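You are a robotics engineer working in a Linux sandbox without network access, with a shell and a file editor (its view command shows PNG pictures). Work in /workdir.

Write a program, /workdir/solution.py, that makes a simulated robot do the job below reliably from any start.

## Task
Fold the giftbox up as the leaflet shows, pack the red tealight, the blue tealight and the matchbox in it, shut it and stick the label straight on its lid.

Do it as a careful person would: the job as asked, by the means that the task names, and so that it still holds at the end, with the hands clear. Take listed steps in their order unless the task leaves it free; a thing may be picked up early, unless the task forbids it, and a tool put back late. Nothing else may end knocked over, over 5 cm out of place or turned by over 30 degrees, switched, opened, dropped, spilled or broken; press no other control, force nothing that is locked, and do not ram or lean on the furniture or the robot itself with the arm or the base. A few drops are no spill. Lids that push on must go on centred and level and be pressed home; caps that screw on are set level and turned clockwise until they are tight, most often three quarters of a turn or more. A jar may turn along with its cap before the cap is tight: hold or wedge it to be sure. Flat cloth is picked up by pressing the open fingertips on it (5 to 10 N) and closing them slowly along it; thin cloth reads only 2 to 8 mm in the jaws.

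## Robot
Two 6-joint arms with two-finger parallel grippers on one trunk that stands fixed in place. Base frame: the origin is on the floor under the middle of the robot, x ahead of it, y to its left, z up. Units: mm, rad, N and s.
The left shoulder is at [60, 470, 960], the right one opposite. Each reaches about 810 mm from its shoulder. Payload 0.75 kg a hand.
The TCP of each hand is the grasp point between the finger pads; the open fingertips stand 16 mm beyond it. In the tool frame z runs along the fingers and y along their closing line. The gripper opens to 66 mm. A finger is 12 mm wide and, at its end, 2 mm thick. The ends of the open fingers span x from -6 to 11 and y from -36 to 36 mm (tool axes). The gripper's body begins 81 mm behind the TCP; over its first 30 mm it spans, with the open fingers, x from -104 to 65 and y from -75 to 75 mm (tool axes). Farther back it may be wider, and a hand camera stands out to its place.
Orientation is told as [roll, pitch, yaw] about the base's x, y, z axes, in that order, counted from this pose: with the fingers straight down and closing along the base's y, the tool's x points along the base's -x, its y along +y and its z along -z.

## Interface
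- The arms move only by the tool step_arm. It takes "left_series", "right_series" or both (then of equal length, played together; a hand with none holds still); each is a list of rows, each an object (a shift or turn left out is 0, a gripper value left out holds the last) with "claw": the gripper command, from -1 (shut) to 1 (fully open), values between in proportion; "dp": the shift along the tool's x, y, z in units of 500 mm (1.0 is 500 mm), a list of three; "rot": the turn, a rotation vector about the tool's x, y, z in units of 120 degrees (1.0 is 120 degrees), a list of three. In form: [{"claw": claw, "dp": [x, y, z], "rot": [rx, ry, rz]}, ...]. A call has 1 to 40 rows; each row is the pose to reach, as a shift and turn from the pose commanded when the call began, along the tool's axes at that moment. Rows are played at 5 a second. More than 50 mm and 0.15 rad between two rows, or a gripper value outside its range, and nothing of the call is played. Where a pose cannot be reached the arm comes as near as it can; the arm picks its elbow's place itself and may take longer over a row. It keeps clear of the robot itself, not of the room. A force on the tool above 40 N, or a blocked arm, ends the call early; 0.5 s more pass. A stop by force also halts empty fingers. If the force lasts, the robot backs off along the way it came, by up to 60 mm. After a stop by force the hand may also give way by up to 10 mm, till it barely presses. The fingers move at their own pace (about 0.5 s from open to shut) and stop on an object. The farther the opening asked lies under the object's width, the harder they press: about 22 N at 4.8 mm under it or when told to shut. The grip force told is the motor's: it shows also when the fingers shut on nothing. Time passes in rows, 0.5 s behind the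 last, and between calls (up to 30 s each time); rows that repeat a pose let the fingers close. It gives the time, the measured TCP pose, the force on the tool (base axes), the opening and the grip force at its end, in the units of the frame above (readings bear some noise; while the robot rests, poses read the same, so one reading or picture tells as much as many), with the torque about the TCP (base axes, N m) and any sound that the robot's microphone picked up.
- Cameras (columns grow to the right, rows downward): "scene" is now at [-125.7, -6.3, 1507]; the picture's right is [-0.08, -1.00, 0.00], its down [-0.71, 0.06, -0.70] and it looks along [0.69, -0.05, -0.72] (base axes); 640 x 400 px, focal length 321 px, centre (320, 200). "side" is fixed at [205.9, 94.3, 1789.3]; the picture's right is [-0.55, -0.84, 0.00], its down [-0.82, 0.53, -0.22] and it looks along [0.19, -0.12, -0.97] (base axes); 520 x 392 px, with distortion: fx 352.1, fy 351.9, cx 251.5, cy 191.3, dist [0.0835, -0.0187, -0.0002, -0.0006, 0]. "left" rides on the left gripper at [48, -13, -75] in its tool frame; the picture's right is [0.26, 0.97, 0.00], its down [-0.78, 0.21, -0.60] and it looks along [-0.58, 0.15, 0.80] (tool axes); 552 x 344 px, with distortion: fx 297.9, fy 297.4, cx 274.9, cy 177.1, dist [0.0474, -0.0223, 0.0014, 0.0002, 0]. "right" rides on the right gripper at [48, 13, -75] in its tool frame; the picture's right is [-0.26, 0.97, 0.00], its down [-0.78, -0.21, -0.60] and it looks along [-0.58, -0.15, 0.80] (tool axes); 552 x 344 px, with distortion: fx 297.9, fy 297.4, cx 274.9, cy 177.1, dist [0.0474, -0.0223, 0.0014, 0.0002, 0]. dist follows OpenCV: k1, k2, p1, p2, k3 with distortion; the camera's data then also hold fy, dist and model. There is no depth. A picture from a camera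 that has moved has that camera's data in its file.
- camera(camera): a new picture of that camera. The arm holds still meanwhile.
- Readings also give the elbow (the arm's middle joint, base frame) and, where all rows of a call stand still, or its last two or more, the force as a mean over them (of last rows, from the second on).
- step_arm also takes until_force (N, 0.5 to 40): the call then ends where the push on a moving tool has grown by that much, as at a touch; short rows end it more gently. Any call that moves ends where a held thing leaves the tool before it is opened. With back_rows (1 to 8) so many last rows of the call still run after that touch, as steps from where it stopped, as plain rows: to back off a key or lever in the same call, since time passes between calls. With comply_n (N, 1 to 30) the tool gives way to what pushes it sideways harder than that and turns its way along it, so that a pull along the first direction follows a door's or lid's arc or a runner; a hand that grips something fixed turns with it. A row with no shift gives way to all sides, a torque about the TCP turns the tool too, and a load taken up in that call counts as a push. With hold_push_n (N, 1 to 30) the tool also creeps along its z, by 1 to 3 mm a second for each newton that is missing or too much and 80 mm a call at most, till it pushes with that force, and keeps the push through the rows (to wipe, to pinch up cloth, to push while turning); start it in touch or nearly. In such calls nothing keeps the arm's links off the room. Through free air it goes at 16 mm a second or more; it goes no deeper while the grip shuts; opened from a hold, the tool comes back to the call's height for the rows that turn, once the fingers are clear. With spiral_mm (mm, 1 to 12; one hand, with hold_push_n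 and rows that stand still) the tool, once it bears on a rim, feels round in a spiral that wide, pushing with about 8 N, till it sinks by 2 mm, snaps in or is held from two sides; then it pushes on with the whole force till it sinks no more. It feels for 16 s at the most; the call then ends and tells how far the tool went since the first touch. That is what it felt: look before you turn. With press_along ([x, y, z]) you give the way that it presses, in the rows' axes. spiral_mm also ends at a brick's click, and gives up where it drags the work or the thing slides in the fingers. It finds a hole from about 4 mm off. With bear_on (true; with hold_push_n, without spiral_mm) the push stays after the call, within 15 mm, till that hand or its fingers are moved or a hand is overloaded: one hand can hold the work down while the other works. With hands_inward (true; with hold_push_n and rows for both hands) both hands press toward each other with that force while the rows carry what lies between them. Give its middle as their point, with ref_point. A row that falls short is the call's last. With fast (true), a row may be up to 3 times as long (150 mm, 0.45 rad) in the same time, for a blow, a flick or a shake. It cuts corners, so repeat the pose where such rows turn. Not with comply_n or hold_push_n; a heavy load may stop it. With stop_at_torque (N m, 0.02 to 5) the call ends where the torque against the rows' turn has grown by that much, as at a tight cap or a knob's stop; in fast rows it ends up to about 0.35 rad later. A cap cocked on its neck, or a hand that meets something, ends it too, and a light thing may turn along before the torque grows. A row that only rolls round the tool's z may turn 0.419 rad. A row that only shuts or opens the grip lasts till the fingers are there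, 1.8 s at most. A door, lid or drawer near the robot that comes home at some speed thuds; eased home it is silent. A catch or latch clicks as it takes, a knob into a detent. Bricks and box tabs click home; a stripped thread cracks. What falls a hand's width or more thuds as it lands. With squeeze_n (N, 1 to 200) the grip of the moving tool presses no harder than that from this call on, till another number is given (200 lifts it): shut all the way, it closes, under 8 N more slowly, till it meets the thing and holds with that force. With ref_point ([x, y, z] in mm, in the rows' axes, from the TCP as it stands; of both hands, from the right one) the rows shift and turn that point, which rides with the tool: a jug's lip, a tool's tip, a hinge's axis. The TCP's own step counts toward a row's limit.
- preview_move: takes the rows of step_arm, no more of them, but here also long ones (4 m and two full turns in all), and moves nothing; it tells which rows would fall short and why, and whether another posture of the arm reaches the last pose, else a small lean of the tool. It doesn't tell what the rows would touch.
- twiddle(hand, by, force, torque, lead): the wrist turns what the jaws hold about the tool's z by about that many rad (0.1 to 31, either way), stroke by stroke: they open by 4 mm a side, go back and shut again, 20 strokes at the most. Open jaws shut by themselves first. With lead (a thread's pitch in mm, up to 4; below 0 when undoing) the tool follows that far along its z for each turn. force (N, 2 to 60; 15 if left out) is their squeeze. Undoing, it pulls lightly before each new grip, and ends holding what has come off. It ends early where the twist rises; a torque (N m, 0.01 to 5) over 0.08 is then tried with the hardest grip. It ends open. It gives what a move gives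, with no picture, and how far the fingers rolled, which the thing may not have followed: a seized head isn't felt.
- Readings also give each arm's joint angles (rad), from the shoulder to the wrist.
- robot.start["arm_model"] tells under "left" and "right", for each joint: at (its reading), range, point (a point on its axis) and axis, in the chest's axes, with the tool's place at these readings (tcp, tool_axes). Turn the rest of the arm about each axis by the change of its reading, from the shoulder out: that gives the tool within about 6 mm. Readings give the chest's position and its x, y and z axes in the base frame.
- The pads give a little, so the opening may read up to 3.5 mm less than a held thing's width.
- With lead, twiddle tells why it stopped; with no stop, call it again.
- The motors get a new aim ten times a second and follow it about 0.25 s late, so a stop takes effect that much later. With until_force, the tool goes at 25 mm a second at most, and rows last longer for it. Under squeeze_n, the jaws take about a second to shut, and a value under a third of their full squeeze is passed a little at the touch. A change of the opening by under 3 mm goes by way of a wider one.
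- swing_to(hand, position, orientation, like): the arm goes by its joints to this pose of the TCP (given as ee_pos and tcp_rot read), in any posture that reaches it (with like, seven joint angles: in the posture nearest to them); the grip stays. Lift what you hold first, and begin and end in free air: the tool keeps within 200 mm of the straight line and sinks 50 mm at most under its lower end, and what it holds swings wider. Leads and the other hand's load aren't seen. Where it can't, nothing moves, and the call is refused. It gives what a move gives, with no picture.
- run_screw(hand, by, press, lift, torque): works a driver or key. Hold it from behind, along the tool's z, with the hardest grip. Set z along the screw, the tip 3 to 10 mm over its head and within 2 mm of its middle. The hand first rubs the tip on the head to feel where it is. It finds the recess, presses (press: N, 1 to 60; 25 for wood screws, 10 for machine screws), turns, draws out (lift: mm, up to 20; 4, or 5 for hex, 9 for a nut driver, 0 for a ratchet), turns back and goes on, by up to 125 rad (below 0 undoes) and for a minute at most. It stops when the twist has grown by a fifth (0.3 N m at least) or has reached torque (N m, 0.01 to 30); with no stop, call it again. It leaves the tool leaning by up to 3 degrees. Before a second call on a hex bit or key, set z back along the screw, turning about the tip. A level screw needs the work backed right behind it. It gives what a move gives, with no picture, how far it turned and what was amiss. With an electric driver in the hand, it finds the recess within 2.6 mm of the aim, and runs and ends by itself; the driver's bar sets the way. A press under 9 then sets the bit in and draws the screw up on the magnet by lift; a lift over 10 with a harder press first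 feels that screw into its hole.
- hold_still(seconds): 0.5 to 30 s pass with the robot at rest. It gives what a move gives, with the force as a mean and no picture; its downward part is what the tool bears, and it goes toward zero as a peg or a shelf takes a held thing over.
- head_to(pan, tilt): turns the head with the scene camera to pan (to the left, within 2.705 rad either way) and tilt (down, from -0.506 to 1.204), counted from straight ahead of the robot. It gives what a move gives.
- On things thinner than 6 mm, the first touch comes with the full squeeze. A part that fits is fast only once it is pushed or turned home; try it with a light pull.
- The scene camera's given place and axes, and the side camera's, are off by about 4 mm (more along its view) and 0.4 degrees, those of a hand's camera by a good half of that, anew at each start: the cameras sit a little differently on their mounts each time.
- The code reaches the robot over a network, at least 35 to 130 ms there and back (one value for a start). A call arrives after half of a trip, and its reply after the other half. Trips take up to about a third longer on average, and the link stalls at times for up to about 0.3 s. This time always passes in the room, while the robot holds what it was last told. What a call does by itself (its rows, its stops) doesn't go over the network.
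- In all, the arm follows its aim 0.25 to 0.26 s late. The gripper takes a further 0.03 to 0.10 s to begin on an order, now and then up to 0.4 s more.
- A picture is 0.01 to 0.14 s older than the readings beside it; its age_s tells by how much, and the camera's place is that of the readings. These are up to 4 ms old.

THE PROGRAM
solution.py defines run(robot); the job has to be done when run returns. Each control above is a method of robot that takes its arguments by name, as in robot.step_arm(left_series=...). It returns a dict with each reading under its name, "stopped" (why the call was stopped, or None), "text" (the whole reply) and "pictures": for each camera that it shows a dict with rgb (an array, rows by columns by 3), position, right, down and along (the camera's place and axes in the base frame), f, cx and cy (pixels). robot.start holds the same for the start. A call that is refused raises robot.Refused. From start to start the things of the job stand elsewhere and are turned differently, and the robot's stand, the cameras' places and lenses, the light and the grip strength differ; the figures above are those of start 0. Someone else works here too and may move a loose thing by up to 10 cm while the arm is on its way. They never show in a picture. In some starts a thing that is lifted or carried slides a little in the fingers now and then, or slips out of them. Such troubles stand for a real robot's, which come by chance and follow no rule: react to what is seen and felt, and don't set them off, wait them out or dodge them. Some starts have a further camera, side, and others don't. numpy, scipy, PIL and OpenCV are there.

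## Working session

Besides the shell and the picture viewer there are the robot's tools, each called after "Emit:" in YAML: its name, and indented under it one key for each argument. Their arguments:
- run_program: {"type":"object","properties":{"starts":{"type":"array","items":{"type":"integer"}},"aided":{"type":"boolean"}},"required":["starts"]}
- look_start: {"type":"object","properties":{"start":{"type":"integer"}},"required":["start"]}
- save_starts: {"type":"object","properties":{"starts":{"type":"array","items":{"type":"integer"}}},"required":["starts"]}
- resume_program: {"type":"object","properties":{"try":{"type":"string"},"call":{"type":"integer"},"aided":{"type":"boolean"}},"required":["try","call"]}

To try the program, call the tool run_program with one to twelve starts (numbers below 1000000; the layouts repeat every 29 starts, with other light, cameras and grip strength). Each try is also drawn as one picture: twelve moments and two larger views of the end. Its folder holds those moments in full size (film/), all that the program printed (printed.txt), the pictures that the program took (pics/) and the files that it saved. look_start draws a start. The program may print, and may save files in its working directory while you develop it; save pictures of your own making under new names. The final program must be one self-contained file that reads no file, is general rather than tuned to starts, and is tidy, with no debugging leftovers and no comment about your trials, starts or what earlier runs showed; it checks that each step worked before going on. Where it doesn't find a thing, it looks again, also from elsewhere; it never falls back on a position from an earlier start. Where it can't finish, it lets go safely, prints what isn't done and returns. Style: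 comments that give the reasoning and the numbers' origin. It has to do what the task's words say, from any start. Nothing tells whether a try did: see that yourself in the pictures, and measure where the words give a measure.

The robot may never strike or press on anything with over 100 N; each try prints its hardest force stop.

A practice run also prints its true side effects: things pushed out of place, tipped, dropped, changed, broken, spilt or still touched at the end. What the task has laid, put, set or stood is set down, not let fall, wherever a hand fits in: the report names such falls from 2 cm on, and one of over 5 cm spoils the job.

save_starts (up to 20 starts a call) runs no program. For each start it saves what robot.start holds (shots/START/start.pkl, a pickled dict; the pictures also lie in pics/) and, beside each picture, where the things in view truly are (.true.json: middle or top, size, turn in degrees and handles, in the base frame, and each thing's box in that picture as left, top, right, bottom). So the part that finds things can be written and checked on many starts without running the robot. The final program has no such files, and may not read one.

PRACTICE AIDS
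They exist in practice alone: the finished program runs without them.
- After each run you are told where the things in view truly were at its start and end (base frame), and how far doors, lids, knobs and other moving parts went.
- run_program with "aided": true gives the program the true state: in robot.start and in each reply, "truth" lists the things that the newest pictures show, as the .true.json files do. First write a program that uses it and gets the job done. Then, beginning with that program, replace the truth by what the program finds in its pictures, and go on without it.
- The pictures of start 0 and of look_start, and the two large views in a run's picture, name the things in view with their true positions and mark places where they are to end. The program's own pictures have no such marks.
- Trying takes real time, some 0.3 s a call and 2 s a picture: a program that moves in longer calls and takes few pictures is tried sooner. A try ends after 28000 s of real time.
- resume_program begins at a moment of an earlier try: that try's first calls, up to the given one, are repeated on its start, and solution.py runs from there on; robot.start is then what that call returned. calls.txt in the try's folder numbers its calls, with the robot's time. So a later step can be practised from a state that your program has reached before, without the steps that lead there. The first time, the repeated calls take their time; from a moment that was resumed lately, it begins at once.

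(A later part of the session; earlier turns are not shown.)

```bash
cd /workdir/dev; cat p9_fold.py
```

```text
# ---------------------------------------------------------------- folding the tray

def arc(start, end, step=8):
    """Angles from after `start` up to `end`."""
    return np.linspace(start, end, int(abs(end - start) / step) + 2)[1:]


def flap_angles(side, outer, bend, share=0.8):
    """A side flap with its outer wall at `outer`; `share` of the `bend` after it is in the top crease."""
    top = min(share * bend, 90)
    return {("outer", side): outer, ("top", side): top, ("inner", side): bend - top}


def flap_pose(side, outer, bend, share=0.8):
    return panel_poses(flap_angles(side, outer, bend, share))["inner", side]


def jaws_at(side, point, lean, skew=0, spin=0, width=0, finger=0, depth=0):
    """The pose for jaws that close across a side wall.

    The hand leans outward by `lean` and toward the front by `skew`. `point` (outward, Y, Z) is
    taken by the lower corner of the outer (1) or inner (-1) finger's pad, `depth` from its end.
    """
    R = ry(side * lean * DEG) @ rx(skew * DEG) @ orient(0, 0, side * spin)
    corner = -np.sign(R[2, 0]) * min(4.7, abs(skew))
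    on_pad = TIP + [corner, finger * np.sign(side * R[0, 1]) * width / 2, -depth]
    return frame(R, np.multiply(point, [side, 1, 1]) - R @ on_pad)


def flap_end(side, outer, bend, share=0.8):
    """How far out and how high the end of a side flap is."""
    x, _, z = apply(flap_pose(side, outer, bend, share), [side * 215, 0, 0])
    return side * x, z


def flap_grip(side, outer, bend, skew, y, spin=0, out=0):
    """The pose that pinches a flap's inner wall in its middle, or lies `out` mm short of that."""
    P = flap_pose(side, outer, bend)
    R = ry(side * (90 - outer - bend) * DEG) @ rx(skew * DEG) @ orient(0, 0, spin)
    return frame(R, apply(P, [side * 192, y, CARD / 2]) - R @ [4.5, 0, 12 + out])


def rolled(angle, y, T, lift=0):
    """T turned about the crease that runs along X at y, and lifted off the table a little."""
    pivot, R = np.array([0, y, CARD / 2]), rx(angle * DEG)
    return frame(R, pivot + R @ ([0, 0, lift] - pivot)) @ T


class Stroke:
    """A finger that pushes a panel round a crease.

    `spot` is where it touches, on the flat blank, and `leans` tells the hand's lean at some angles;
    a lean may be followed by how far the finger has slid from the spot by then, inward and toward
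    the front. The leans are those that keep the hand farthest from the box, the table and the
    joints' limits.
    """

    def __init__(self, side, crease, panel, spot, leans, opening=0, finger=0, face=-1):
        self.side, self.hand = side, side_hand(side)
        self.crease, self.panel, self.spot, self.leans = crease, panel, (side * spot[0], spot[1]), leans
        self.opening, self.finger, self.face = opening, side * finger, face

    def key(self, box, angle, off=0, push=0):
        P = panel_poses({**box.angles, self.crease: angle})[self.panel]
        *lean, inward, forward = np.r_[lean_at(self.leans, angle), 0, 0][:5]
        spot = (self.spot[0] - self.side * inward, self.spot[1] - forward)
        T = touch(P, self.panel, spot, mirrored(lean, self.side), self.opening, self.finger, self.face)
        return shifted(T, self.face * off * P[:3, 2]), self.opening, -self.face * push * P[:3, 2]


# Edges of the flat blank by which it can be pushed round anticlockwise: a point and the way outward.
PUSHED_EDGES = (((192, -42, 0), (0, -1, 0)), ((100, -93, 0), (0, -1, 0)), ((-155.5, -60, 0), (-1, 0, 0)),
                ((-196, 42, 0), (0, 1, 0)), ((-70, 225, 0), (0, 1, 0)), ((104, 194, 0), (1, 0, 0)))
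# For each long wall: the skew and Y of the grip on the flap, where and with what lean the wall is held
# down, how far and how long the rest is tilted, and how far the crease then springs back.
TILTS = {"front": (-15, 15, (50, -75), (5, -10, 0), 52, 8, 28),
         "back": (42, -15, (85, 78), (37, 10, 10), -62, 15, -36)}
FRONT_STROKE = Stroke(-1, "front", "front", (35, -84),
                      {22: (13, -22, 93), 50: (17, -15, 93), 75: (20, -12, 92), 100: (20, -10, 92)}, 34, 1)
BACK_STROKE = Stroke(-1, "back", "tuck", (88, 195), {
    21: (58, -6, 88, 0, 0), 42: (60, -6, 78, 4, 0), 60: (58, 10, 70, 11, 0), 90: (35, 15, 65, 16, 0),
    120: (15, 5, 65, 16, 0), 136: (15, 5, 65, 16, 10), 146: (15, 5, 65, 16, 88)})
EAR_LEANS = {"back ear": {15: (38, 14, 0), 35: (40, 2, 0), 52: (42, -9, 0), 70: (36, -10, 0), 90: (15, -12, -5),
                          110: (5, -22, -20), 145: (7, -31, -29)},
             "front ear": {30: (5, 0, 170), 55: (15, 0, 170), 80: (5, -10, 150), 105: (15, -10, 170),
                           130: (5, -10, 185), 150: (5, 0, 170)}}
WING_LEANS = {0: (8, -5, 180), 20: (5, -20, 180), 40: (5, -28, 180), 60: (5, -42, 180), 80: (5, -56, 180),
              100: (5, -68, 180)}


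class Folder(Worker):
    """Folds the blank into a tray.

    A crease springs back to about 0.6 of the angle that it was held at, once it has had some
    15 s to set, so whatever is to stand upright by itself is first bent to about 145 degrees.
    """

    def do(self, hand, keys, speed=60, **options):
        """Move through keys in box axes: (pose, opening) or (pose, opening, push)."""
        B = self.box.frame
        return self.move({hand: [(B @ key[0], claw_for(key[1]), B[:3, :3] @ key[2] if key[2:] else None)
                                 for key in keys]}, speed, **options)

    def here(self, hand):
        """The pose that a hand was last sent to, in box axes."""
        return inverse(self.box.frame) @ self.arms[hand].goal

    def approach(self, hand, T, opening, coming_from):
        """To T (box axes), with the last bit from the given offset, and exactly."""
        self.travel(hand, self.box.frame @ shifted(T, coming_from), claw_for(opening))
        self.do(hand, [(T, opening)], 120, free=True)
        self.settle(hand)

    def withdraw(self, hand, *ways, opening=None, speed=100):
        T, opening = self.here(hand), 33 * (self.arms[hand].claw + 1) if opening is None else opening
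        self.do(hand, [(T, opening)] + [(shifted(T, way), opening) for way in ways], speed)

    def wait(self, seconds):
        self.call("hold_still", seconds=seconds)

    def press(self, hand, T, force, opening=0):
        """Hold the card down with the fingertips, unless they are doing so at this pose already."""
        arm, push = self.arms[hand], np.array([0, 0, -force])
        if hand in self.pinning and np.abs(self.pinning[hand] - self.box.frame @ T).max() < 5:
            if arm.adrift:
                self.swing(hand, self.pinning[hand], push)
            return
        self.approach(hand, shifted(T, [0, 0, 6]), opening, [0, 0, 12])
        self.pinning[hand] = self.box.frame @ T
        self.do(hand, [(T, opening), (T, opening, push)], 30)

    def pin(self, hand, spot, lean, force=25, height=CARD, opening=0):
        """25 N keep the card from sliding under a stroke."""
        self.press(hand, tip_at((*spot, height + 2), mirrored(lean, MIRROR[hand])), force, opening)

    def bring(self, creases, least, step, side, *arguments):
        """Repeat a step until the pictures show the creases' angles to add up to `least`."""
        def short():
            return least - sum(self.box[name] for name in creases)

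        for _ in range(3):
            self.attempt(step, side, *arguments)
            self.look(side, HIGH if creases[0] in ("lid", "tuck", ("wing", side)) else LOW, creases)
            self.note("RETRY" if short() > 0 else "ok", step.__name__, side, [round(self.box[name]) for name in creases])
            if short() <= 0:
                return
        if short() > 0.2 * least:
            raise Unfinished(f"the card does not stay folded at {creases}")

    def sweep(self, stroke, start, end, speed=90, push=0):
        self.do(stroke.hand, [stroke.key(self.box, angle, push=push) for angle in arc(start, end, 5)], speed)
        self.box[stroke.crease] = end

    def set_folds(self, angles):
        for name, angle in angles.items():
            self.box[name] = angle

    def pinch(self, hand, T):
        """Slide the jaws along the card that lies between them to T, and shut them."""
        self.do(hand, [(self.here(hand), 14)] * 3 + [(T, 14)], 100)
        self.settle(hand, 1.5, 2)
        self.do(hand, [(T, 0)] * 3)

    def turn_blank(self, by):
        """Held at its middle, the flat blank is pushed round anticlockwise by an edge on the left hand's side."""
        B = self.box.frame
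        centre = apply(B, MIDDLE)

        def bearing(edge):
            # The left hand reaches from 46 to 144 degrees left of ahead, as seen from the middle.
            x, y, _ = apply(B, edge[0]) - centre
            return (np.arctan2(y, x) - 46 * DEG) % (2 * np.pi)

        def square(point, lean):
            return inverse(B) @ frame(AHEAD, point) @ tip_at((0, 0, 0), lean)

        def pusher(angle, off, z=1):
            spot = apply(B, np.add(point, np.multiply(off, outward)) + [0, 0, z])
            return square(centre + rz(angle * DEG) @ (spot - centre), (-21, 0, 0))

        point, outward = edge = min(PUSHED_EDGES, key=bearing)
        by = min(by, 98 * DEG - bearing(edge)) / DEG
        self.press(RIGHT, square(centre + [0, 0, CARD + 2], (25, 0, 0)), 7)
        # The soft arm would yield to the push, and the blank would drift toward the feeder.
        self.move({RIGHT: [(self.arms[RIGHT].goal, None, np.array([0, 5, -7]))]})
        self.approach(LEFT, pusher(0, 12, 8), 0, [0, 0, 20])
        # The fingertip slides on the mat; 5 N toward the edge overcome that friction and keep it from slipping off.
        self.do(LEFT, [(pusher(0, 12), 0), (pusher(0, 8), 0, [0, 0, -3])]
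                + [(pusher(angle, 0), 0, rz(angle * DEG) @ outward * -5 - [0, 0, 3]) for angle in (0, 0, 0, *arc(0, by, 5))], 70)
        self.note("turned")
        self.do(LEFT, [(pusher(by, 10), 0), (pusher(by, 12, 30), 0)])

    def drag_blank(self, place):
        """The left flap, bent up and pinched, is the handle by which the blank is moved and tilted."""
        self.pin(RIGHT, (20, 0), (25, 0, 0))
        grip = self.take_flap(-1, -15, 15, 0)
        self.unpin(RIGHT)
        self.box.place[:] = place
        self.do(LEFT, [(grip, 0)], 50)
        self.note("dragged")
        self.release_blank()

    def release_blank(self):
        self.hold_blank()
        self.do(LEFT, [(self.here(LEFT), 66)] * 3)
        self.withdraw(LEFT, [-10, 0, 0], [-10, 0, 50])
        self.set_folds(flap_angles(-1, 0, 42))

    def hold_blank(self):
        """Once its back wall is creased, the blank would tip over onto its lid if it were not held."""
        self.pin(RIGHT, (42, 18), (20, 0, -40))

    def crease_flap(self, side):
        """Bend a flat side flap up at the crease on top of its outer wall.

        A finger that presses against the flap's end carries it up by friction, and the flap stays
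        high enough for the 2 mm fingertip to get under it. Then that finger bends the inner wall
        up while the other holds the outer wall down, so that the right crease breaks.
        """
        hand, inward = side_hand(side), np.array([-side, 0, 0])
        if self.box["back"] < 60:
            y, skew = 0, 0
            self.pin(side_hand(-side), (-side * 20, 0), (25, 0, 0))
        else:
            y, skew = -24, 17            # clear of the upright lid
            self.hold_floor(side)

        def key(x, z, lean, press=0, down=0):
            return jaws_at(side, (x, y, z), lean, width=66, finger=1), 66, press * inward - [0, 0, down]

        self.approach(hand, key(220, 10, 12)[0], 66, [0, 0, 30])
        self.do(hand, [key(220, 1, 12), key(220, 1, 12, 0, 4), key(213, 1, 12, 2, 4), key(213, 1, 12, 6, 3),
                       key(213, 1, 12, 6, 3), key(213, 7, 12, 6), key(213, 7, 12), key(222, 7, 12)], 20)
        self.do(hand, [key(222, 7, 30), key(221, 1, 30), key(220, 1, 30, 0, 3)])
        self.do(hand, [key(208, 1, 30, 2, 3)], 20)
        self.note("under")
        keys = []
        for outer, bend, depth, width in ((7, 6, 8, 56), (13, 11, 8, 46), (18, 18, 10, 38)):
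            x, z = flap_end(side, outer, bend, 0.5)
            keys.append((jaws_at(side, (x, y, z), 30, width=width, finger=1, depth=depth), width))
        self.do(hand, keys, 40)
        self.note("lifted")
        self.do(hand, [(jaws_at(side, (x, y, z), lean, share * skew, width=width, finger=1), width)
                       for x, z, lean, width, share in ((190, 22, 30, 32, 0), (178, 4, 30, 29, 0),
                                                        (174, 2.5, 15, 24, 0.3), (171, 2.5, 0, 20, 1))], 50)
        self.wait(6)
        self.note("creased")
        self.withdraw(hand, [side * 10, -8, 30], [side * 20, -15, 60])
        self.set_folds(flap_angles(side, 0, 40))

    def take_flap(self, side, skew, y, spin):
        """Push a creased flap's inner wall upright and pinch it. Returns the grip."""
        def pad(bend):
            # The pad is too grippy to slide on the flap's end, so it follows the end's arc.
            x, z = flap_end(side, 3, bend)
            width = max(24, x - 150)
            return jaws_at(side, (x, y, z), 3, skew, spin, width, 1, 10), width

        hand, grip = side_hand(side), flap_grip(side, 2, 85, skew, y, spin)
        self.approach(hand, shifted(pad(24)[0], [side * 4, 0, 0]), pad(24)[1], [0, 0, 45])
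        self.do(hand, [pad(angle) for angle in arc(24, 82)], 50)
        self.note("upright")
        self.pinch(hand, grip)
        self.note("pinched")
        return grip

    def break_wall(self, side, wall):
        """No finger gets under a long wall. So it is held down while the rest is tilted up round it, by a flap."""
        def tilt(start, end, lift=0):
            self.do(LEFT, [(rolled(angle, PANELS[wall][1][1], grip, lift), 0) for angle in arc(start, end)], 80)

        skew, y, spot, lean, most, seconds, sprung = TILTS[wall]
        self.hold_blank()
        grip = self.take_flap(side, skew, y, 0)
        self.pin(RIGHT, spot, lean)
        tilt(0, most, 2)
        self.wait(seconds)
        self.note("tilted")
        # Pushed back beyond its rest, the crease would lose what it has gained.
        tilt(most, sprung)
        del self.pinning[RIGHT]
        self.withdraw(RIGHT, [8, 0, 15], [90, 0, 90] if wall == "back" else [8, -15, 50])
        tilt(sprung, 0)
        self.box[wall] = abs(sprung) - 2
        self.release_blank()

    def raise_front(self, side):
        self.hold_blank()
        stroke, start = FRONT_STROKE, np.clip(self.box["front"] - 4, 18, 55)
        self.approach(stroke.hand, shifted(stroke.key(self.box, start)[0], [0, -6, 0]), stroke.opening, [0, 0, 25])
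        self.sweep(stroke, start - 1, start, 30)
        self.sweep(stroke, start, 154, 70, push=2.3)
        self.wait(25)
        self.note("front held")
        self.sweep(stroke, 154, 74)
        self.withdraw(stroke.hand, [0, 0, 40])
        self.box["front"] = 88

    def raise_back(self, side):
        """The lid is the lever. It will swing over the floor, so the blank is held by its right flap."""
        self.pin(LEFT, (-90, 5), (20, 0, 0), 15)
        self.pin(RIGHT, (190, 0), (20, 0, 60), 28)
        stroke, start = BACK_STROKE, np.clip(self.box["back"] - 8, 18, 60)
        self.approach(stroke.hand, stroke.key(self.box, start)[0], 0, [-70, 0, 0])
        self.note("under")
        self.sweep(stroke, start, 157)
        self.wait(25)
        self.note("back held")
        self.sweep(stroke, 157, 78)
        self.withdraw(stroke.hand, [-10, 15, 30])
        self.box["back"] = 91

    def lean_out(self, side, wall):
        """A creased wall stays where it is put within some 14 degrees.

        Leant outward, it lifts its ears clear of the side flaps as they turn, and leaves room for the hands.
        """
        stroke = (Stroke(side, "back", "tuck", (70, 205), {0: (30, -3, 30)}, face=1) if wall == "back" else
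                  Stroke(side, "front", "front", (85, -84), {0: (12, 0, 170)}, face=1))
        self.approach(stroke.hand, stroke.key(self.box, 100, off=3)[0], 0, [0, 0, 35])
        self.sweep(stroke, 100, 71, 80)
        self.sweep(stroke, 71, 90, 80)
        self.withdraw(stroke.hand, [0, -10 if wall == "back" else 3, 35])
        self.box[wall] = 79

    def hold_floor(self, side):
        """The hand that is not working on this side holds the floor down from the other end.

        Fingertips set apart keep the box from turning.
        """
        if side_hand(side) in self.pinning:
            self.look(side)
        self.pin(side_hand(-side), (-side * 70, 8), (0, -20, 180), opening=28)

    def fold_ear(self, side, name):
        self.hold_floor(side)
        wall = PANELS[name, side][0]
        if self.box[wall] > (81 if side < 0 else 85):
            self.lean_out(side, wall)
        stroke = Stroke(side, (name, side), (name, side), (147, 69 if name == "back ear" else -69), EAR_LEANS[name])
        # Raising the walls may have bent the ear outward.
        start = 45 if self.box[name, side] > 65 else -25 if name == "back ear" else -42
        self.approach(stroke.hand, stroke.key(self.box, start, off=6)[0], 0, [side * 25, 0, 15])
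        self.sweep(stroke, start, 145, 80)
        self.wait(10)
        self.note("ear held")
        self.sweep(stroke, 145, 65)
        self.withdraw(stroke.hand, [side * 15, 0, 50])
        self.box[name, side] = 88

    def right_walls(self, side):
        """Folding the ears pushes the long walls outward; a short push sets them upright again."""
        for stroke, way in ((Stroke(side, "front", "front", (85, -84), {0: (0, -15, 30)}), [0, -5, 40]),
                            (Stroke(side, "back", ("wing", side), (136, 150), {0: (45, -5, 30)}), [side * 40, 0, 10])):
            self.approach(stroke.hand, stroke.key(self.box, 70)[0], 0, way)
            self.sweep(stroke, 70, 96, 60)
            self.sweep(stroke, 96, 76, 60)
            self.withdraw(stroke.hand, way)
            self.box[stroke.crease] = 89

    def raise_outer(self, side):
        """With the inner wall pinched, break the outer wall's crease."""
        def grip(outer, bend, opening=0, out=0):
            return flap_grip(side, outer, bend, 10, -20, 180, out), opening

        hand = side_hand(side)
        self.hold_floor(side)
        self.take_flap(side, 10, -20, 180)
        self.do(hand, [grip(20, 70), grip(40, 55), grip(58, 44), grip(72, 34)])
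        self.wait(6)
        self.note("raised")
        self.do(hand, [grip(58, 40), grip(45, 43)] + [grip(45, 43, 24)] * 3 + [grip(45, 43, 24, 40)])
        self.set_folds(flap_angles(side, 42, 40))

    def lock_side(self, side):
        """Roll the inner wall over the ears and squeeze it against the outer wall until its tab locks.

        The inner finger does the pushing, first with its back, then with its end, last with its
        pad, while the outer finger keeps the outer wall upright.
        """
        self.hold_floor(side)
        self.right_walls(side)
        self.look(side)
        hand, self.heard = side_hand(side), ""
        outer, bend = np.clip([self.box["outer", side], self.box["top", side] + self.box["inner", side]], 30, [60, 110])

        def key(outer, bend, reach, lean, width=None, off=0):
            x, _, z = apply(flap_pose(side, outer, bend, 0.9), [side * (168 + reach), 0, -off])
            width = width or (117.5 - side * x) / np.cos(lean * DEG)
            return jaws_at(side, (side * x, -10, z), lean, 13 - 0.25 * lean, 180 - lean, width, -1), width

        self.approach(hand, key(outer, bend, 34, 20, 56, 14)[0], 56, [side * 12, 0, 12])
        self.do(hand, [key(outer + (80 - outer) * min(1, 1.15 * u), bend + (100 - bend) * u ** 1.5, 34, 20, 56)
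                       for u in (0.3, 0.6, 0.8, 1)])
        self.note("pushed")
        self.do(hand, [key(90, 90, 28, 20)], 30)
        self.note("straddled")
        # Near the end the inner finger rises against the outer one, so that the tab can ride over the floor.
        self.do(hand, [key(90, bend, reach, lean) for bend, reach, lean in (
            (105, 28, 17), (120, 28, 12), (135, 29, 6), (150, 30, 3), (158, 29, 5), (166, 27, 9), (173, 26, 8),
            (180, 26, 4))], 25)
        self.note("down")

        def squeeze(lean, rows=1, force=0, aside=0):
            return [(shifted(key(90, 180, 26, lean)[0], [side * aside, 0, 0]), 3.5, [0, 0, -force])] * rows

        self.do(hand, squeeze(4, 8) + squeeze(0, 4))
        self.note("squeezed")
        if self.arms[hand].opening > 8:  # both walls with the ear between them measure 6 mm
            self.do(hand, squeeze(16, 5) + squeeze(0, 3), 40)
            self.note("rocked")
        for aside, lean in ((0, 0), (-1.5, -4), (1.5, -4)):
            if "click" not in self.heard:
                self.do(hand, squeeze(0, 1, 10, aside) + squeeze(0, 1, 20, aside) + squeeze(lean, 4, 30, aside)
                        + squeeze(0, 1, 10) + squeeze(0))
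                self.note("seated")
        T = self.here(hand)
        self.do(hand, [(T, 20)] * 4)
        self.withdraw(hand, [0, -8, 45], [0, -30, 85])
        self.set_folds(flap_angles(side, 90, 180))
        for arm in self.arms.values():
            arm.adrift = True            # the robot slackens both arms when the jaws snap home

    def press_home(self, side):
        """A tab that stands in its slot without having clicked is pushed home from above."""
        hand = side_hand(side)
        self.hold_floor(side)
        T = tip_at((side * 111, -8, RIM + 2), mirrored((0, -15, 90), side))
        self.approach(hand, shifted(T, [0, 0, 6]), 0, [0, 0, 15])
        self.do(hand, [(T, 0)] + [(T, 0, [0, 0, -force]) for force in (10, 10, 20, 20, 25, 25, 10, 0)], 30)
        self.note("pressed home")
        self.withdraw(hand, [0, -8, 45], [0, -30, 85])

    def hold_rim(self, side):
        """The hand that is not working on this side holds the tray by the top of the other side wall."""
        if side_hand(side) in self.pinning:
            self.look(side, HIGH)
        self.pin(side_hand(-side), (-side * 115, -15), (40, 0, 30), 28, RIM)

    def fold_tuck(self, side):
        """The lid cannot bear a push on the tuck's unbroken crease. So the tuck is first pinched and turned."""
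        hand = side_hand(side)
        self.hold_rim(side)

        def grip(angle, opening=0):
            P = panel_poses({**self.box.angles, "lid": self.box["lid"] - angle / 14, "tuck": angle})["tuck"]
            R = rz(-side * 10 * DEG) @ np.array([[side, 0, 0], [0, 0, -1], [0, side, 0]])
            return P @ frame(R, [side * 72, 214, CARD / 2] - R @ TIP), opening

        start = min(self.box["tuck"], 40)
        self.approach(hand, *grip(start, 30), [0, 0, 35])
        self.pinch(hand, grip(start)[0])
        self.note("pinched")
        self.do(hand, [grip(angle) for angle in arc(start, 80)], 70)
        self.note("turned")
        # The upper finger keeps pushing while the jaws open, or the tuck would spring back under it.
        lean = mirrored(lean_of(grip(80)[0][:3, :3]), side)
        stroke = Stroke(side, "tuck", "tuck", (72, 215), {0: lean}, 34, -1)
        self.do(hand, [grip(80) + (stroke.key(self.box, 80, push=2)[2],), stroke.key(self.box, 80, push=3)], 12)
        self.note("opened")
        self.sweep(stroke, 80, 132, 40, push=3)
        self.wait(12)
        self.note("tuck held")
        self.sweep(stroke, 132, 62, 60)
        self.withdraw(hand, [0, -40, 15])
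        self.box["tuck"] = 76

    def fold_wing(self, side):
        self.hold_rim(side)
        stroke = Stroke(side, ("wing", side), ("wing", side), (138, 143), WING_LEANS)
        start = 45 if self.box["wing", side] > 65 else -10
        self.approach(stroke.hand, stroke.key(self.box, start, off=8)[0], 0, [side * 30, 0, 15])
        self.sweep(stroke, start, 167, 80)
        self.wait(12)
        self.note("wing held")
        self.sweep(stroke, 167, 76)
        self.withdraw(stroke.hand, [side * 25, -15, 10])
        self.box["wing", side] = 95
```

```bash
cd /workdir/dev; cat p3_rig.py p4_shapes.py p8_hands.py
```

```text
def rows_between(A, B, speed, most=0.12):
    """Rows needed from A to B. A row lasts 0.2 s; a turn counts like the way of the wrist, 200 mm away."""
    way = np.linalg.norm(apply(B, TIP) - apply(A, TIP))
    angle = np.linalg.norm(turn_of(A[:3, :3].T @ B[:3, :3]))
    return max(1, int(np.ceil(max(max(way, 200 * angle) / (0.2 * speed), angle / most) - 1e-6)))


def blend(A, B, share):
    """The pose that far from A to B, with the fingertips on a straight line."""
    R = A[:3, :3] @ turn(share * turn_of(A[:3, :3].T @ B[:3, :3]))
    return frame(R, (1 - share) * apply(A, TIP) + share * apply(B, TIP) - R @ TIP)


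class Mishap(Exception):
    """A move did not go as planned. The step can be tried again once the hands have drawn back."""


class Rig:
    """The robot, moved by true tool poses."""

    def __init__(self, robot):
        self.robot = robot
        self.arms = {hand: Arm(hand) for hand in HANDS}
        self.heard = ""
        self.take(robot.start)
        for arm in self.arms.values():
            arm.command, arm.goal = arm.read, arm.pose
            arm.mount = camera_mount(arm.hand, robot.start)

    def take(self, reply):
        self.reply = reply
        self.heard += reply["text"]
        for arm in self.arms.values():
            arm.take(reply)

    def call(self, name, **arguments):
        try:
            reply = getattr(self.robot, name)(**arguments)
        except self.robot.Refused as refusal:
            self.give_up(str(refusal))
        if "left_ee_pos" in reply:
            self.take(reply)
        return reply

    def swing(self, hand, T, push=np.zeros(3)):
        """Go by the joints to T. Afterwards the commanded pose is known exactly."""
        arm = self.arms[hand]
        q = arm.reading_for(T)
        arm.drag = np.clip((q - arm.q) / arm.REVERSAL, -1, 1)
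        command = arm.command_for(q, push)
        reply = self.call("swing_to", hand=hand, position=command[:3, 3].tolist(), like=np.insert(q, 2, 0).tolist(),
                          orientation=Rotation.from_matrix(command[:3, :3] @ DOWN).as_euler("xyz").tolist())
        if reply["stopped"]:
            self.give_up(reply["stopped"])
        arm.command, arm.goal, arm.push, arm.adrift = command, T, push, False

    def give_up(self, why):
        """After a stop, each arm's command lies somewhere in the friction band round the place reached."""
        for arm in self.arms.values():
            arm.drag, arm.push = np.zeros(6), np.zeros(3)
            arm.command, arm.goal, arm.adrift = arm.command_for(arm.q), arm.pose, True
        raise Mishap(why)

    def play(self, paths, free=False, boost=0, carrying=False):
        """Play paths of (pose, claw, push) for one hand or both."""
        arms, length = [self.arms[hand] for hand in paths], max(len(path) for path in paths.values())
        paths = [path + [path[-1]] * (length - len(path)) for path in paths.values()]
        before, rows, heading = [arm.q for arm in arms], [[(arm.command, arm.claw) for arm in arms]], [0]
        for n, commands in enumerate(zip(*[arm.commands(path, boost) for arm, path in zip(arms, paths)])):
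            last = rows[-1]
            parts = max(rows_between(A, B, 230, 0.14) for (A, _), B in zip(last, commands))
            rows += [[(blend(A, B, (k + 1) / parts), path[n][1]) for (A, _), B, path in zip(last, commands, paths)]
                     for k in range(parts)]
            heading += [n] * parts
        for chunk in np.array_split(np.arange(1, len(rows)), (len(rows) + 38) // 40):
            reply = self.call("step_arm", **{arm.hand + "_series": [arm.row(*rows[k][n]) for k in chunk]
                                             for n, arm in enumerate(arms)})
            stopped = reply["stopped"] or ("out of reach" if "out of reach" in reply["text"] else "")
            number = re.search(r"row (\d+)", stopped)
            reached = chunk[min(int(number.group(1)), len(chunk)) - 1 if number else -1]
            for arm, path, (command, claw) in zip(arms, paths, rows[reached]):
                arm.command, arm.claw = command, claw
                arm.goal, _, arm.push = path[heading[reached]]
            if "left the tool" in stopped and not carrying:
                # Card that gives way between the jaws counts as dropped, and both arms slacken.
                for arm in self.arms.values():
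                    self.swing(arm.hand, arm.goal, arm.push)
                if reached + 1 < len(rows):
                    self.play({arm.hand: path[heading[reached + 1]:] for arm, path in zip(arms, paths)})
                return
            if stopped:
                self.give_up(stopped)
        if free:
            for arm, q in zip(arms, before):
                arm.learn(arm.q - q)

    def move(self, keys, speed=150, free=False, **options):
        """keys: for each hand that moves, its keys. Both hands pass their n-th keys together.

        A key is a pose, (pose, claw) or (pose, claw, push); a claw of None stays as it is.
        """
        paths = {hand: [] for hand in keys}
        state = {hand: (self.arms[hand].goal, self.arms[hand].claw, self.arms[hand].push) for hand in keys}
        for n in range(max(len(k) for k in keys.values())):
            legs = {}
            for hand, its in keys.items():
                key = its[min(n, len(its) - 1)]
                B, claw, push = ((key if isinstance(key, tuple) else (key,)) + (None, None))[:3]
                legs[hand] = (B, state[hand][1] if claw is None else claw, np.zeros(3) if push is None else push)
            count = max(rows_between(state[hand][0], legs[hand][0], speed) for hand in keys)
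            for hand, (B, to, harder) in legs.items():
                A, claw, push = state[hand]
                paths[hand] += [(blend(A, B, t), claw + (to - claw) * t, push + (harder - push) * t)
                                for t in np.arange(1, count + 1) / count]
            state = legs
        return self.play(paths, free, **options)

    def miss(self, hand):
        arm = self.arms[hand]
        return apply(arm.goal, TIP) - apply(arm.pose, TIP)

    def settle(self, hand, within=1.2, tries=3):
        """In free air: nudge until the fingertips are within so many mm of their goal."""
        arm, boost = self.arms[hand], np.zeros(6)
        if arm.adrift:
            self.swing(hand, arm.goal)
        for _ in range(tries):
            if np.linalg.norm(self.miss(hand)) <= within:
                return
            gap = arm.reading_for(arm.goal) - arm.q
            # A joint that stuck although it was driven that way needs a little more.
            boost = np.where(gap * arm.drag > 0, boost + 0.7 * np.clip(gap, -0.5 * DEG, 0.5 * DEG), 0)
            arm.drag = np.zeros(6)
            self.play({hand: [(arm.goal, arm.claw, np.zeros(3))] * 2}, boost=boost)


# ---------------------------------------------------------------- the box's geometry
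# Box axes: X to the right, Y toward the lid, Z up, from the middle of the floor panel, on the mat.
# Outlines and creases (mm) are measured on the flat blank. The card is 2 mm thick and folds about
# its middle; a positive angle folds a panel toward the side that lies up.

CARD = 2.0
MIDDLE = (0, 66, 0)                      # of the flat blank
RIM = 49.0                               # height of the finished tray


def both_sides(half):
    return half + [(-x, y) for x, y in half[::-1]]


def blank_panels():
    """name: (the panel it hangs on, a point of its crease, the way it points from there, outline)."""
    ear = [(113.5, 48), (151, 48), (155.5, 52), (155.5, 75.5), (132, 90.2), (113.5, 91.5)]
    panels = {
        "floor": (None, (0, 0), (0, 1), both_sides([(116, -46), (116, 46)])),
        "front": ("floor", (0, -46), (0, -1), both_sides([(113.3, -46), (113.3, -93)])),
        "back": ("floor", (0, 46), (0, 1), both_sides([(113.3, 46), (113.3, 93)])),
        "lid": ("back", (0, 93), (0, 1), both_sides([(108, 93), (108, 183)])),
        "tuck": ("lid", (0, 183), (0, 1), both_sides([(104, 183), (104, 207), (101, 214), (97, 219.5),
                                                      (92, 223), (85, 225)]))}
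    for s in (-1, 1):
        for name, parent, x, outline in (
                ("outer", "floor", 116, [(116, -47), (163, -47), (163, 47), (116, 47)]),
                ("top", ("outer", s), 163, [(163, -44), (168, -44), (168, 44), (163, 44)]),
                ("inner", ("top", s), 168, [(168, -44), (213.4, -40.8), (213.4, 40.8), (168, 44)]),
                ("front ear", "front", 113.5, [(x, -y) for x, y in ear]),
                ("back ear", "back", 113.5, ear),
                ("wing", "lid", 107.5, [(107.5, 95), (118, 98), (128, 105.5), (137.5, 117), (147, 133.5),
                                        (147, 165), (107.5, 178.8)])):
            panels[name, s] = (parent, (s * x, 0), (s, 0), [(s * x, y) for x, y in outline])
    return panels


PANELS = blank_panels()


def panel_poses(angles, box=np.eye(4)):
    """For each panel, the motion that takes it from the flat blank to these angles (degrees)."""
    poses = {}
    for name, (parent, point, way, _) in PANELS.items():
        pivot = np.array([*point, CARD / 2])
        R = turn(angles.get(name, 0) * DEG * np.array([way[1], -way[0], 0.0]))
        poses[name] = (box if parent is None else poses[parent]) @ frame(R, pivot - R @ pivot)
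    return poses


def along_outline(outline, step):
    """Points at most `step` apart round an outline."""
    corners = np.array(outline, float)
    return np.vstack([np.linspace(a, b, int(np.ceil(np.linalg.norm(b - a) / step)), endpoint=False)
                      for a, b in zip(corners, np.roll(corners, -1, 0))])


def panel_points(outline, step=7.0):
    """Points in a panel's middle plane: close together on its rim, a grid within."""
    corners = np.array(outline, np.float32)
    low, high = corners.min(0), corners.max(0)
    grid = [(x, y) for x in np.arange(low[0] + step / 2, high[0], step) for y in np.arange(low[1] + step / 2, high[1], step)
            if cv2.pointPolygonTest(corners, (float(x), float(y)), True) > 2]
    flat = np.vstack([along_outline(outline, 3.0), np.reshape(grid, (-1, 2))])
    return np.c_[flat, np.full(len(flat), CARD / 2)]


PANEL_POINTS = {name: panel_points(panel[3]) for name, panel in PANELS.items()}


# ---------------------------------------------------------------- the hand's geometry
# Convex parts in tool axes (mm), from the robot's description and the hand's look in the cameras.

def block(xs, ys, zs):
    return np.array([(x, y, z) for x in xs for y in ys for z in zs], float)


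class Convex:
    def __init__(self, corners):
        self.corners = np.asarray(corners, float)
        self.planes = np.unique(ConvexHull(self.corners).equations.round(5), axis=0).astype(np.float32)

    def distance(self, points):
        """How far points lie outside (never more than truly); below zero inside."""
        return (self.planes[:, :3] @ points.T + self.planes[:, 3:]).max(0)


# The finger on the +y side when shut, by its cross-sections; the other is its mirror image.
FINGER = Convex(np.vstack([block((-1, 8.5), (0, 2), [16]), block((-19, 19), (3.5, 22), [-35]),
                           block((-28, 28), (5, 26), [-55, -80])]))
BODY = {hand: [Convex(block((-30, 30), (-76, 76), (-103, -77))),                    # the fingers' rail
               Convex(block((-35, 32), (-38, 38), (-215, -100))),                   # motor and wrist
               Convex(block((-112, -25), (-28, 28), (-143, -96))),                  # the big camera
               Convex(block((25, 67), 13 * MIRROR[hand] + np.array([-13, 13]), (-98, -72)))]
        for hand in HANDS}


def finger_distance(points, opening):
    folded = points.copy()
    folded[:, 1] = np.abs(folded[:, 1]) - opening / 2
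    return FINGER.distance(folded)


def body_distance(hand, points):
    return np.min([part.distance(points) for part in BODY[hand]], 0)


def hand_corners(hand, opening):
    finger = FINGER.corners + [0, opening / 2, 0]
    return np.vstack([finger, finger * [1, -1, 1]] + [part.corners for part in BODY[hand]])


# ---------------------------------------------------------------- moving about and looking

class Unfinished(Exception):
    """The job cannot go on."""


def side_hand(side):
    return RIGHT if side > 0 else LEFT


def mirrored(lean, side):
    """Leans are written for the right hand on the box's right side."""
    return np.array([side * lean[0], lean[1], side * lean[2]], float)


AT_REST = (330, 360, MAT + 190), (15, 0, 20)        # fingertips (x, outward, z) and lean of an idle hand

# Fingertips (from the middle of the blank) and leans for calibrating: from high up to low down,
# with the turns of the wrist that the folding needs.
CALIBRATION = [((90, -30, 150), (10, 15, 0)), ((150, 0, 110), (10, 0, 85)), ((110, 50, 70), (15, 5, 170)),
               ((100, 0, 50), (35, 5, 130)), ((90, 20, 50), (38, 12, 70)), ((110, -20, 45), (35, 10, 0)),
               ((120, 0, 45), (5, -18, -45)), ((150, -70, 50), (-8, 22, 25))]


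# To check the box, a hand looks at its side of it from above and from outside. With the target at
# IN_VIEW (tool axes), most of the box shows beyond or between the open fingers.
IN_VIEW = (-62, 0, 175)
VIEW_LEANS = ((12, -40, 180), (20, -5, 90))
LOW, HIGH = (105, 10, 25), (85, 20, 95)  # targets in box axes: the tray, the upright lid


class Worker(Rig):
    """The robot, with what it knows of the room."""

    def __init__(self, robot):
        super().__init__(robot)
        self.room = Room(self.arms)
        self.head_error = np.zeros(6)
        self.board, self.label, self.things = None, None, {}
        self.pinning = {}                # hand: the pose at which it holds the box down

    @property
    def box(self):
        return self.room.box

    def travel(self, hand, T, claw=None, speed=180, without=(), carrying=False):
        """Through free air to T; the jaws go to `claw` once the hand has drawn away."""
        arm = self.arms[hand]
        claw = arm.claw if claw is None else claw
        q = arm.reading_for(T)
        if (q < JOINT_MIN).any() or (q > JOINT_MAX).any() or np.linalg.norm(arm.pose_at(q) - T) > 2:
            raise Mishap("out of reach")
        self.unpin(hand)
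        keys = self.room.route(hand, T, claw, self.room.obstacles(hand, without=without))
        if arm.adrift:
            self.move({hand: [keys[0]]})
            self.swing(hand, keys[0])
        paths = [(arm.goal, arm.claw, np.zeros(3))]
        # Thin the keys out to rows of even pace.
        dense = [blend(A, B, (k + 1) / n) for A, B in zip([arm.goal] + keys, keys)
                 for n in [rows_between(A, B, 20)] for k in range(n)]
        away = rows_between(arm.goal, keys[0], 20)
        for k, (pose, after) in enumerate(zip(dense, dense[1:] + [None])):
            if after is None or rows_between(paths[-1][0], after, speed) > 1 or k == away - 1:
                paths.append((pose, claw if k >= away else arm.claw, np.zeros(3)))
        self.play({hand: paths[1:]}, free=True, carrying=carrying)
        if arm.adrift:
            self.swing(hand, T)

    def unpin(self, hand):
        if self.pinning.pop(hand, None) is not None:
            T = self.arms[hand].goal
            self.move({hand: [T, shifted(T, [0, 0, 18])]}, 60)

    def attempt(self, step, *arguments):
        """Returns whether the step ran through."""
        try:
            step(*arguments)
            return True
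        except Mishap as mishap:
            self.note("MISHAP", step.__name__, mishap)
            self.draw_back()
            return False

    def draw_back(self):
        """A working hand lets go of the card and leaves along its fingers."""
        for hand, arm in self.arms.items():
            if hand not in self.pinning and self.room.gap(hand, arm.goal, 66, self.room.obstacles(hand)) < 20:
                claw = arm.claw if hand in self.room.laden else claw_for(min(66, arm.opening + 14))
                out = shifted(arm.goal, -35 * arm.goal[:3, 2])
                with contextlib.suppress(Mishap):
                    self.move({hand: [(arm.goal, claw)] * 3 + [out, shifted(out, [0, 0, 25])]}, 50)

    def rest(self, hand, aside=0):
        (x, y, z), lean = AT_REST
        side = MIRROR[hand]
        self.travel(hand, frame(AHEAD, (x, -side * (y + aside), z)) @ tip_at((0, 0, 0), mirrored(lean, side)), 1)

    def eased(self, hand, T, margin):
        """T, drawn toward the shoulder as long as that eases the reach, and raised until it is clear."""
        arm, obstacles = self.arms[hand], self.room.obstacles(hand)
        for _ in range(25):
            way = (shoulder(hand) - T[:3, 3]) * [1, 1, 0]
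            nearer = shifted(T, 12 * unit(way))
            if np.linalg.norm(way) > 330 and strain(arm, T) > max(0.3, strain(arm, nearer) + 0.03):
                T = nearer
            elif self.room.gap(hand, T, 66, obstacles) < margin:
                T = shifted(T, [0, 0, 10])
        return T

    def view(self, camera):
        picture = self.call("camera", camera=camera)["pictures"][camera]
        if camera in HANDS:
            return hand_view(self.arms[camera], picture)
        given = camera_pose(picture)
        return View(picture, lambda: given @ frame(turn(self.head_error[:3]), self.head_error[3:]))

    def view_from(self, hand, T, margin):
        """A picture by the open hand from about T. If the hand is stopped on its way, it looks from there."""
        self.attempt(self.travel, hand, self.eased(hand, T, margin), 1, 230)
        return self.view(hand)

    def observe(self, side, target):
        """Pictures of one side of the box: the scene camera's, then two by that side's hand."""
        hand, views = side_hand(side), []
        poses = [self.box.frame @ frame(R, np.multiply(target, [side, 1, 1]) - R @ IN_VIEW)
                 for R in (orient(*mirrored(lean, side)) for lean in VIEW_LEANS)]
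        for T in poses:
            views.append(self.view_from(hand, T, 25))
        return [self.view("scene")] + views

    def look(self, side, target=LOW, doubtful=()):
        locate(self.box, self.observe(side, target), doubtful)

    def glance(self, *hands):
        """A look from where the hands are."""
        locate(self.box, [self.view(camera) for camera in ("scene",) + hands])

    def calibrate(self, hand):
        """Learn the arm's errors from how the flat blank shows in its camera. Returns whether that worked."""
        arm, side, views = self.arms[hand], MIRROR[hand], []
        middle = frame(AHEAD, apply(self.box.frame, MIDDLE))
        with arm.relearning():
            arm.error[:] = 0
        for n, ((x, y, z), lean) in enumerate(CALIBRATION):
            T = middle @ tip_at((side * x, y, z), mirrored(lean, side))
            self.travel(hand, self.eased(hand, T, 35 if n < 2 else 20), 1)
            views.append(self.view(hand))
            with arm.relearning():
                matches = fit(self.box, views, [(arm.error, 0 * arm.SPREAD, arm.SPREAD)],
                              (70, 50, 35, 25, 15, 8, 4) if n < 2 else (25, 12, 6, 4))
            self.note("cal", hand, n, "%.2f %.2f" % (agreement(self.box, matches[-1:]), agreement(self.box, matches)))
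            # The hand goes low from the third pose on, which is safe only if the pictures agree so far.
            if n and agreement(self.box, matches) < 0.6:
                return False
        return True

    def note(self, *words):
        pass
```

```bash
cd /workdir; ls runs | tail -14; nproc
```

```text
099_start7
099_start8
100_start0
100_start11
100_start13
100_start15
100_start21
100_start22
100_start26
100_start27
100_start3
100_start4
100_start6
100_start7
2
```

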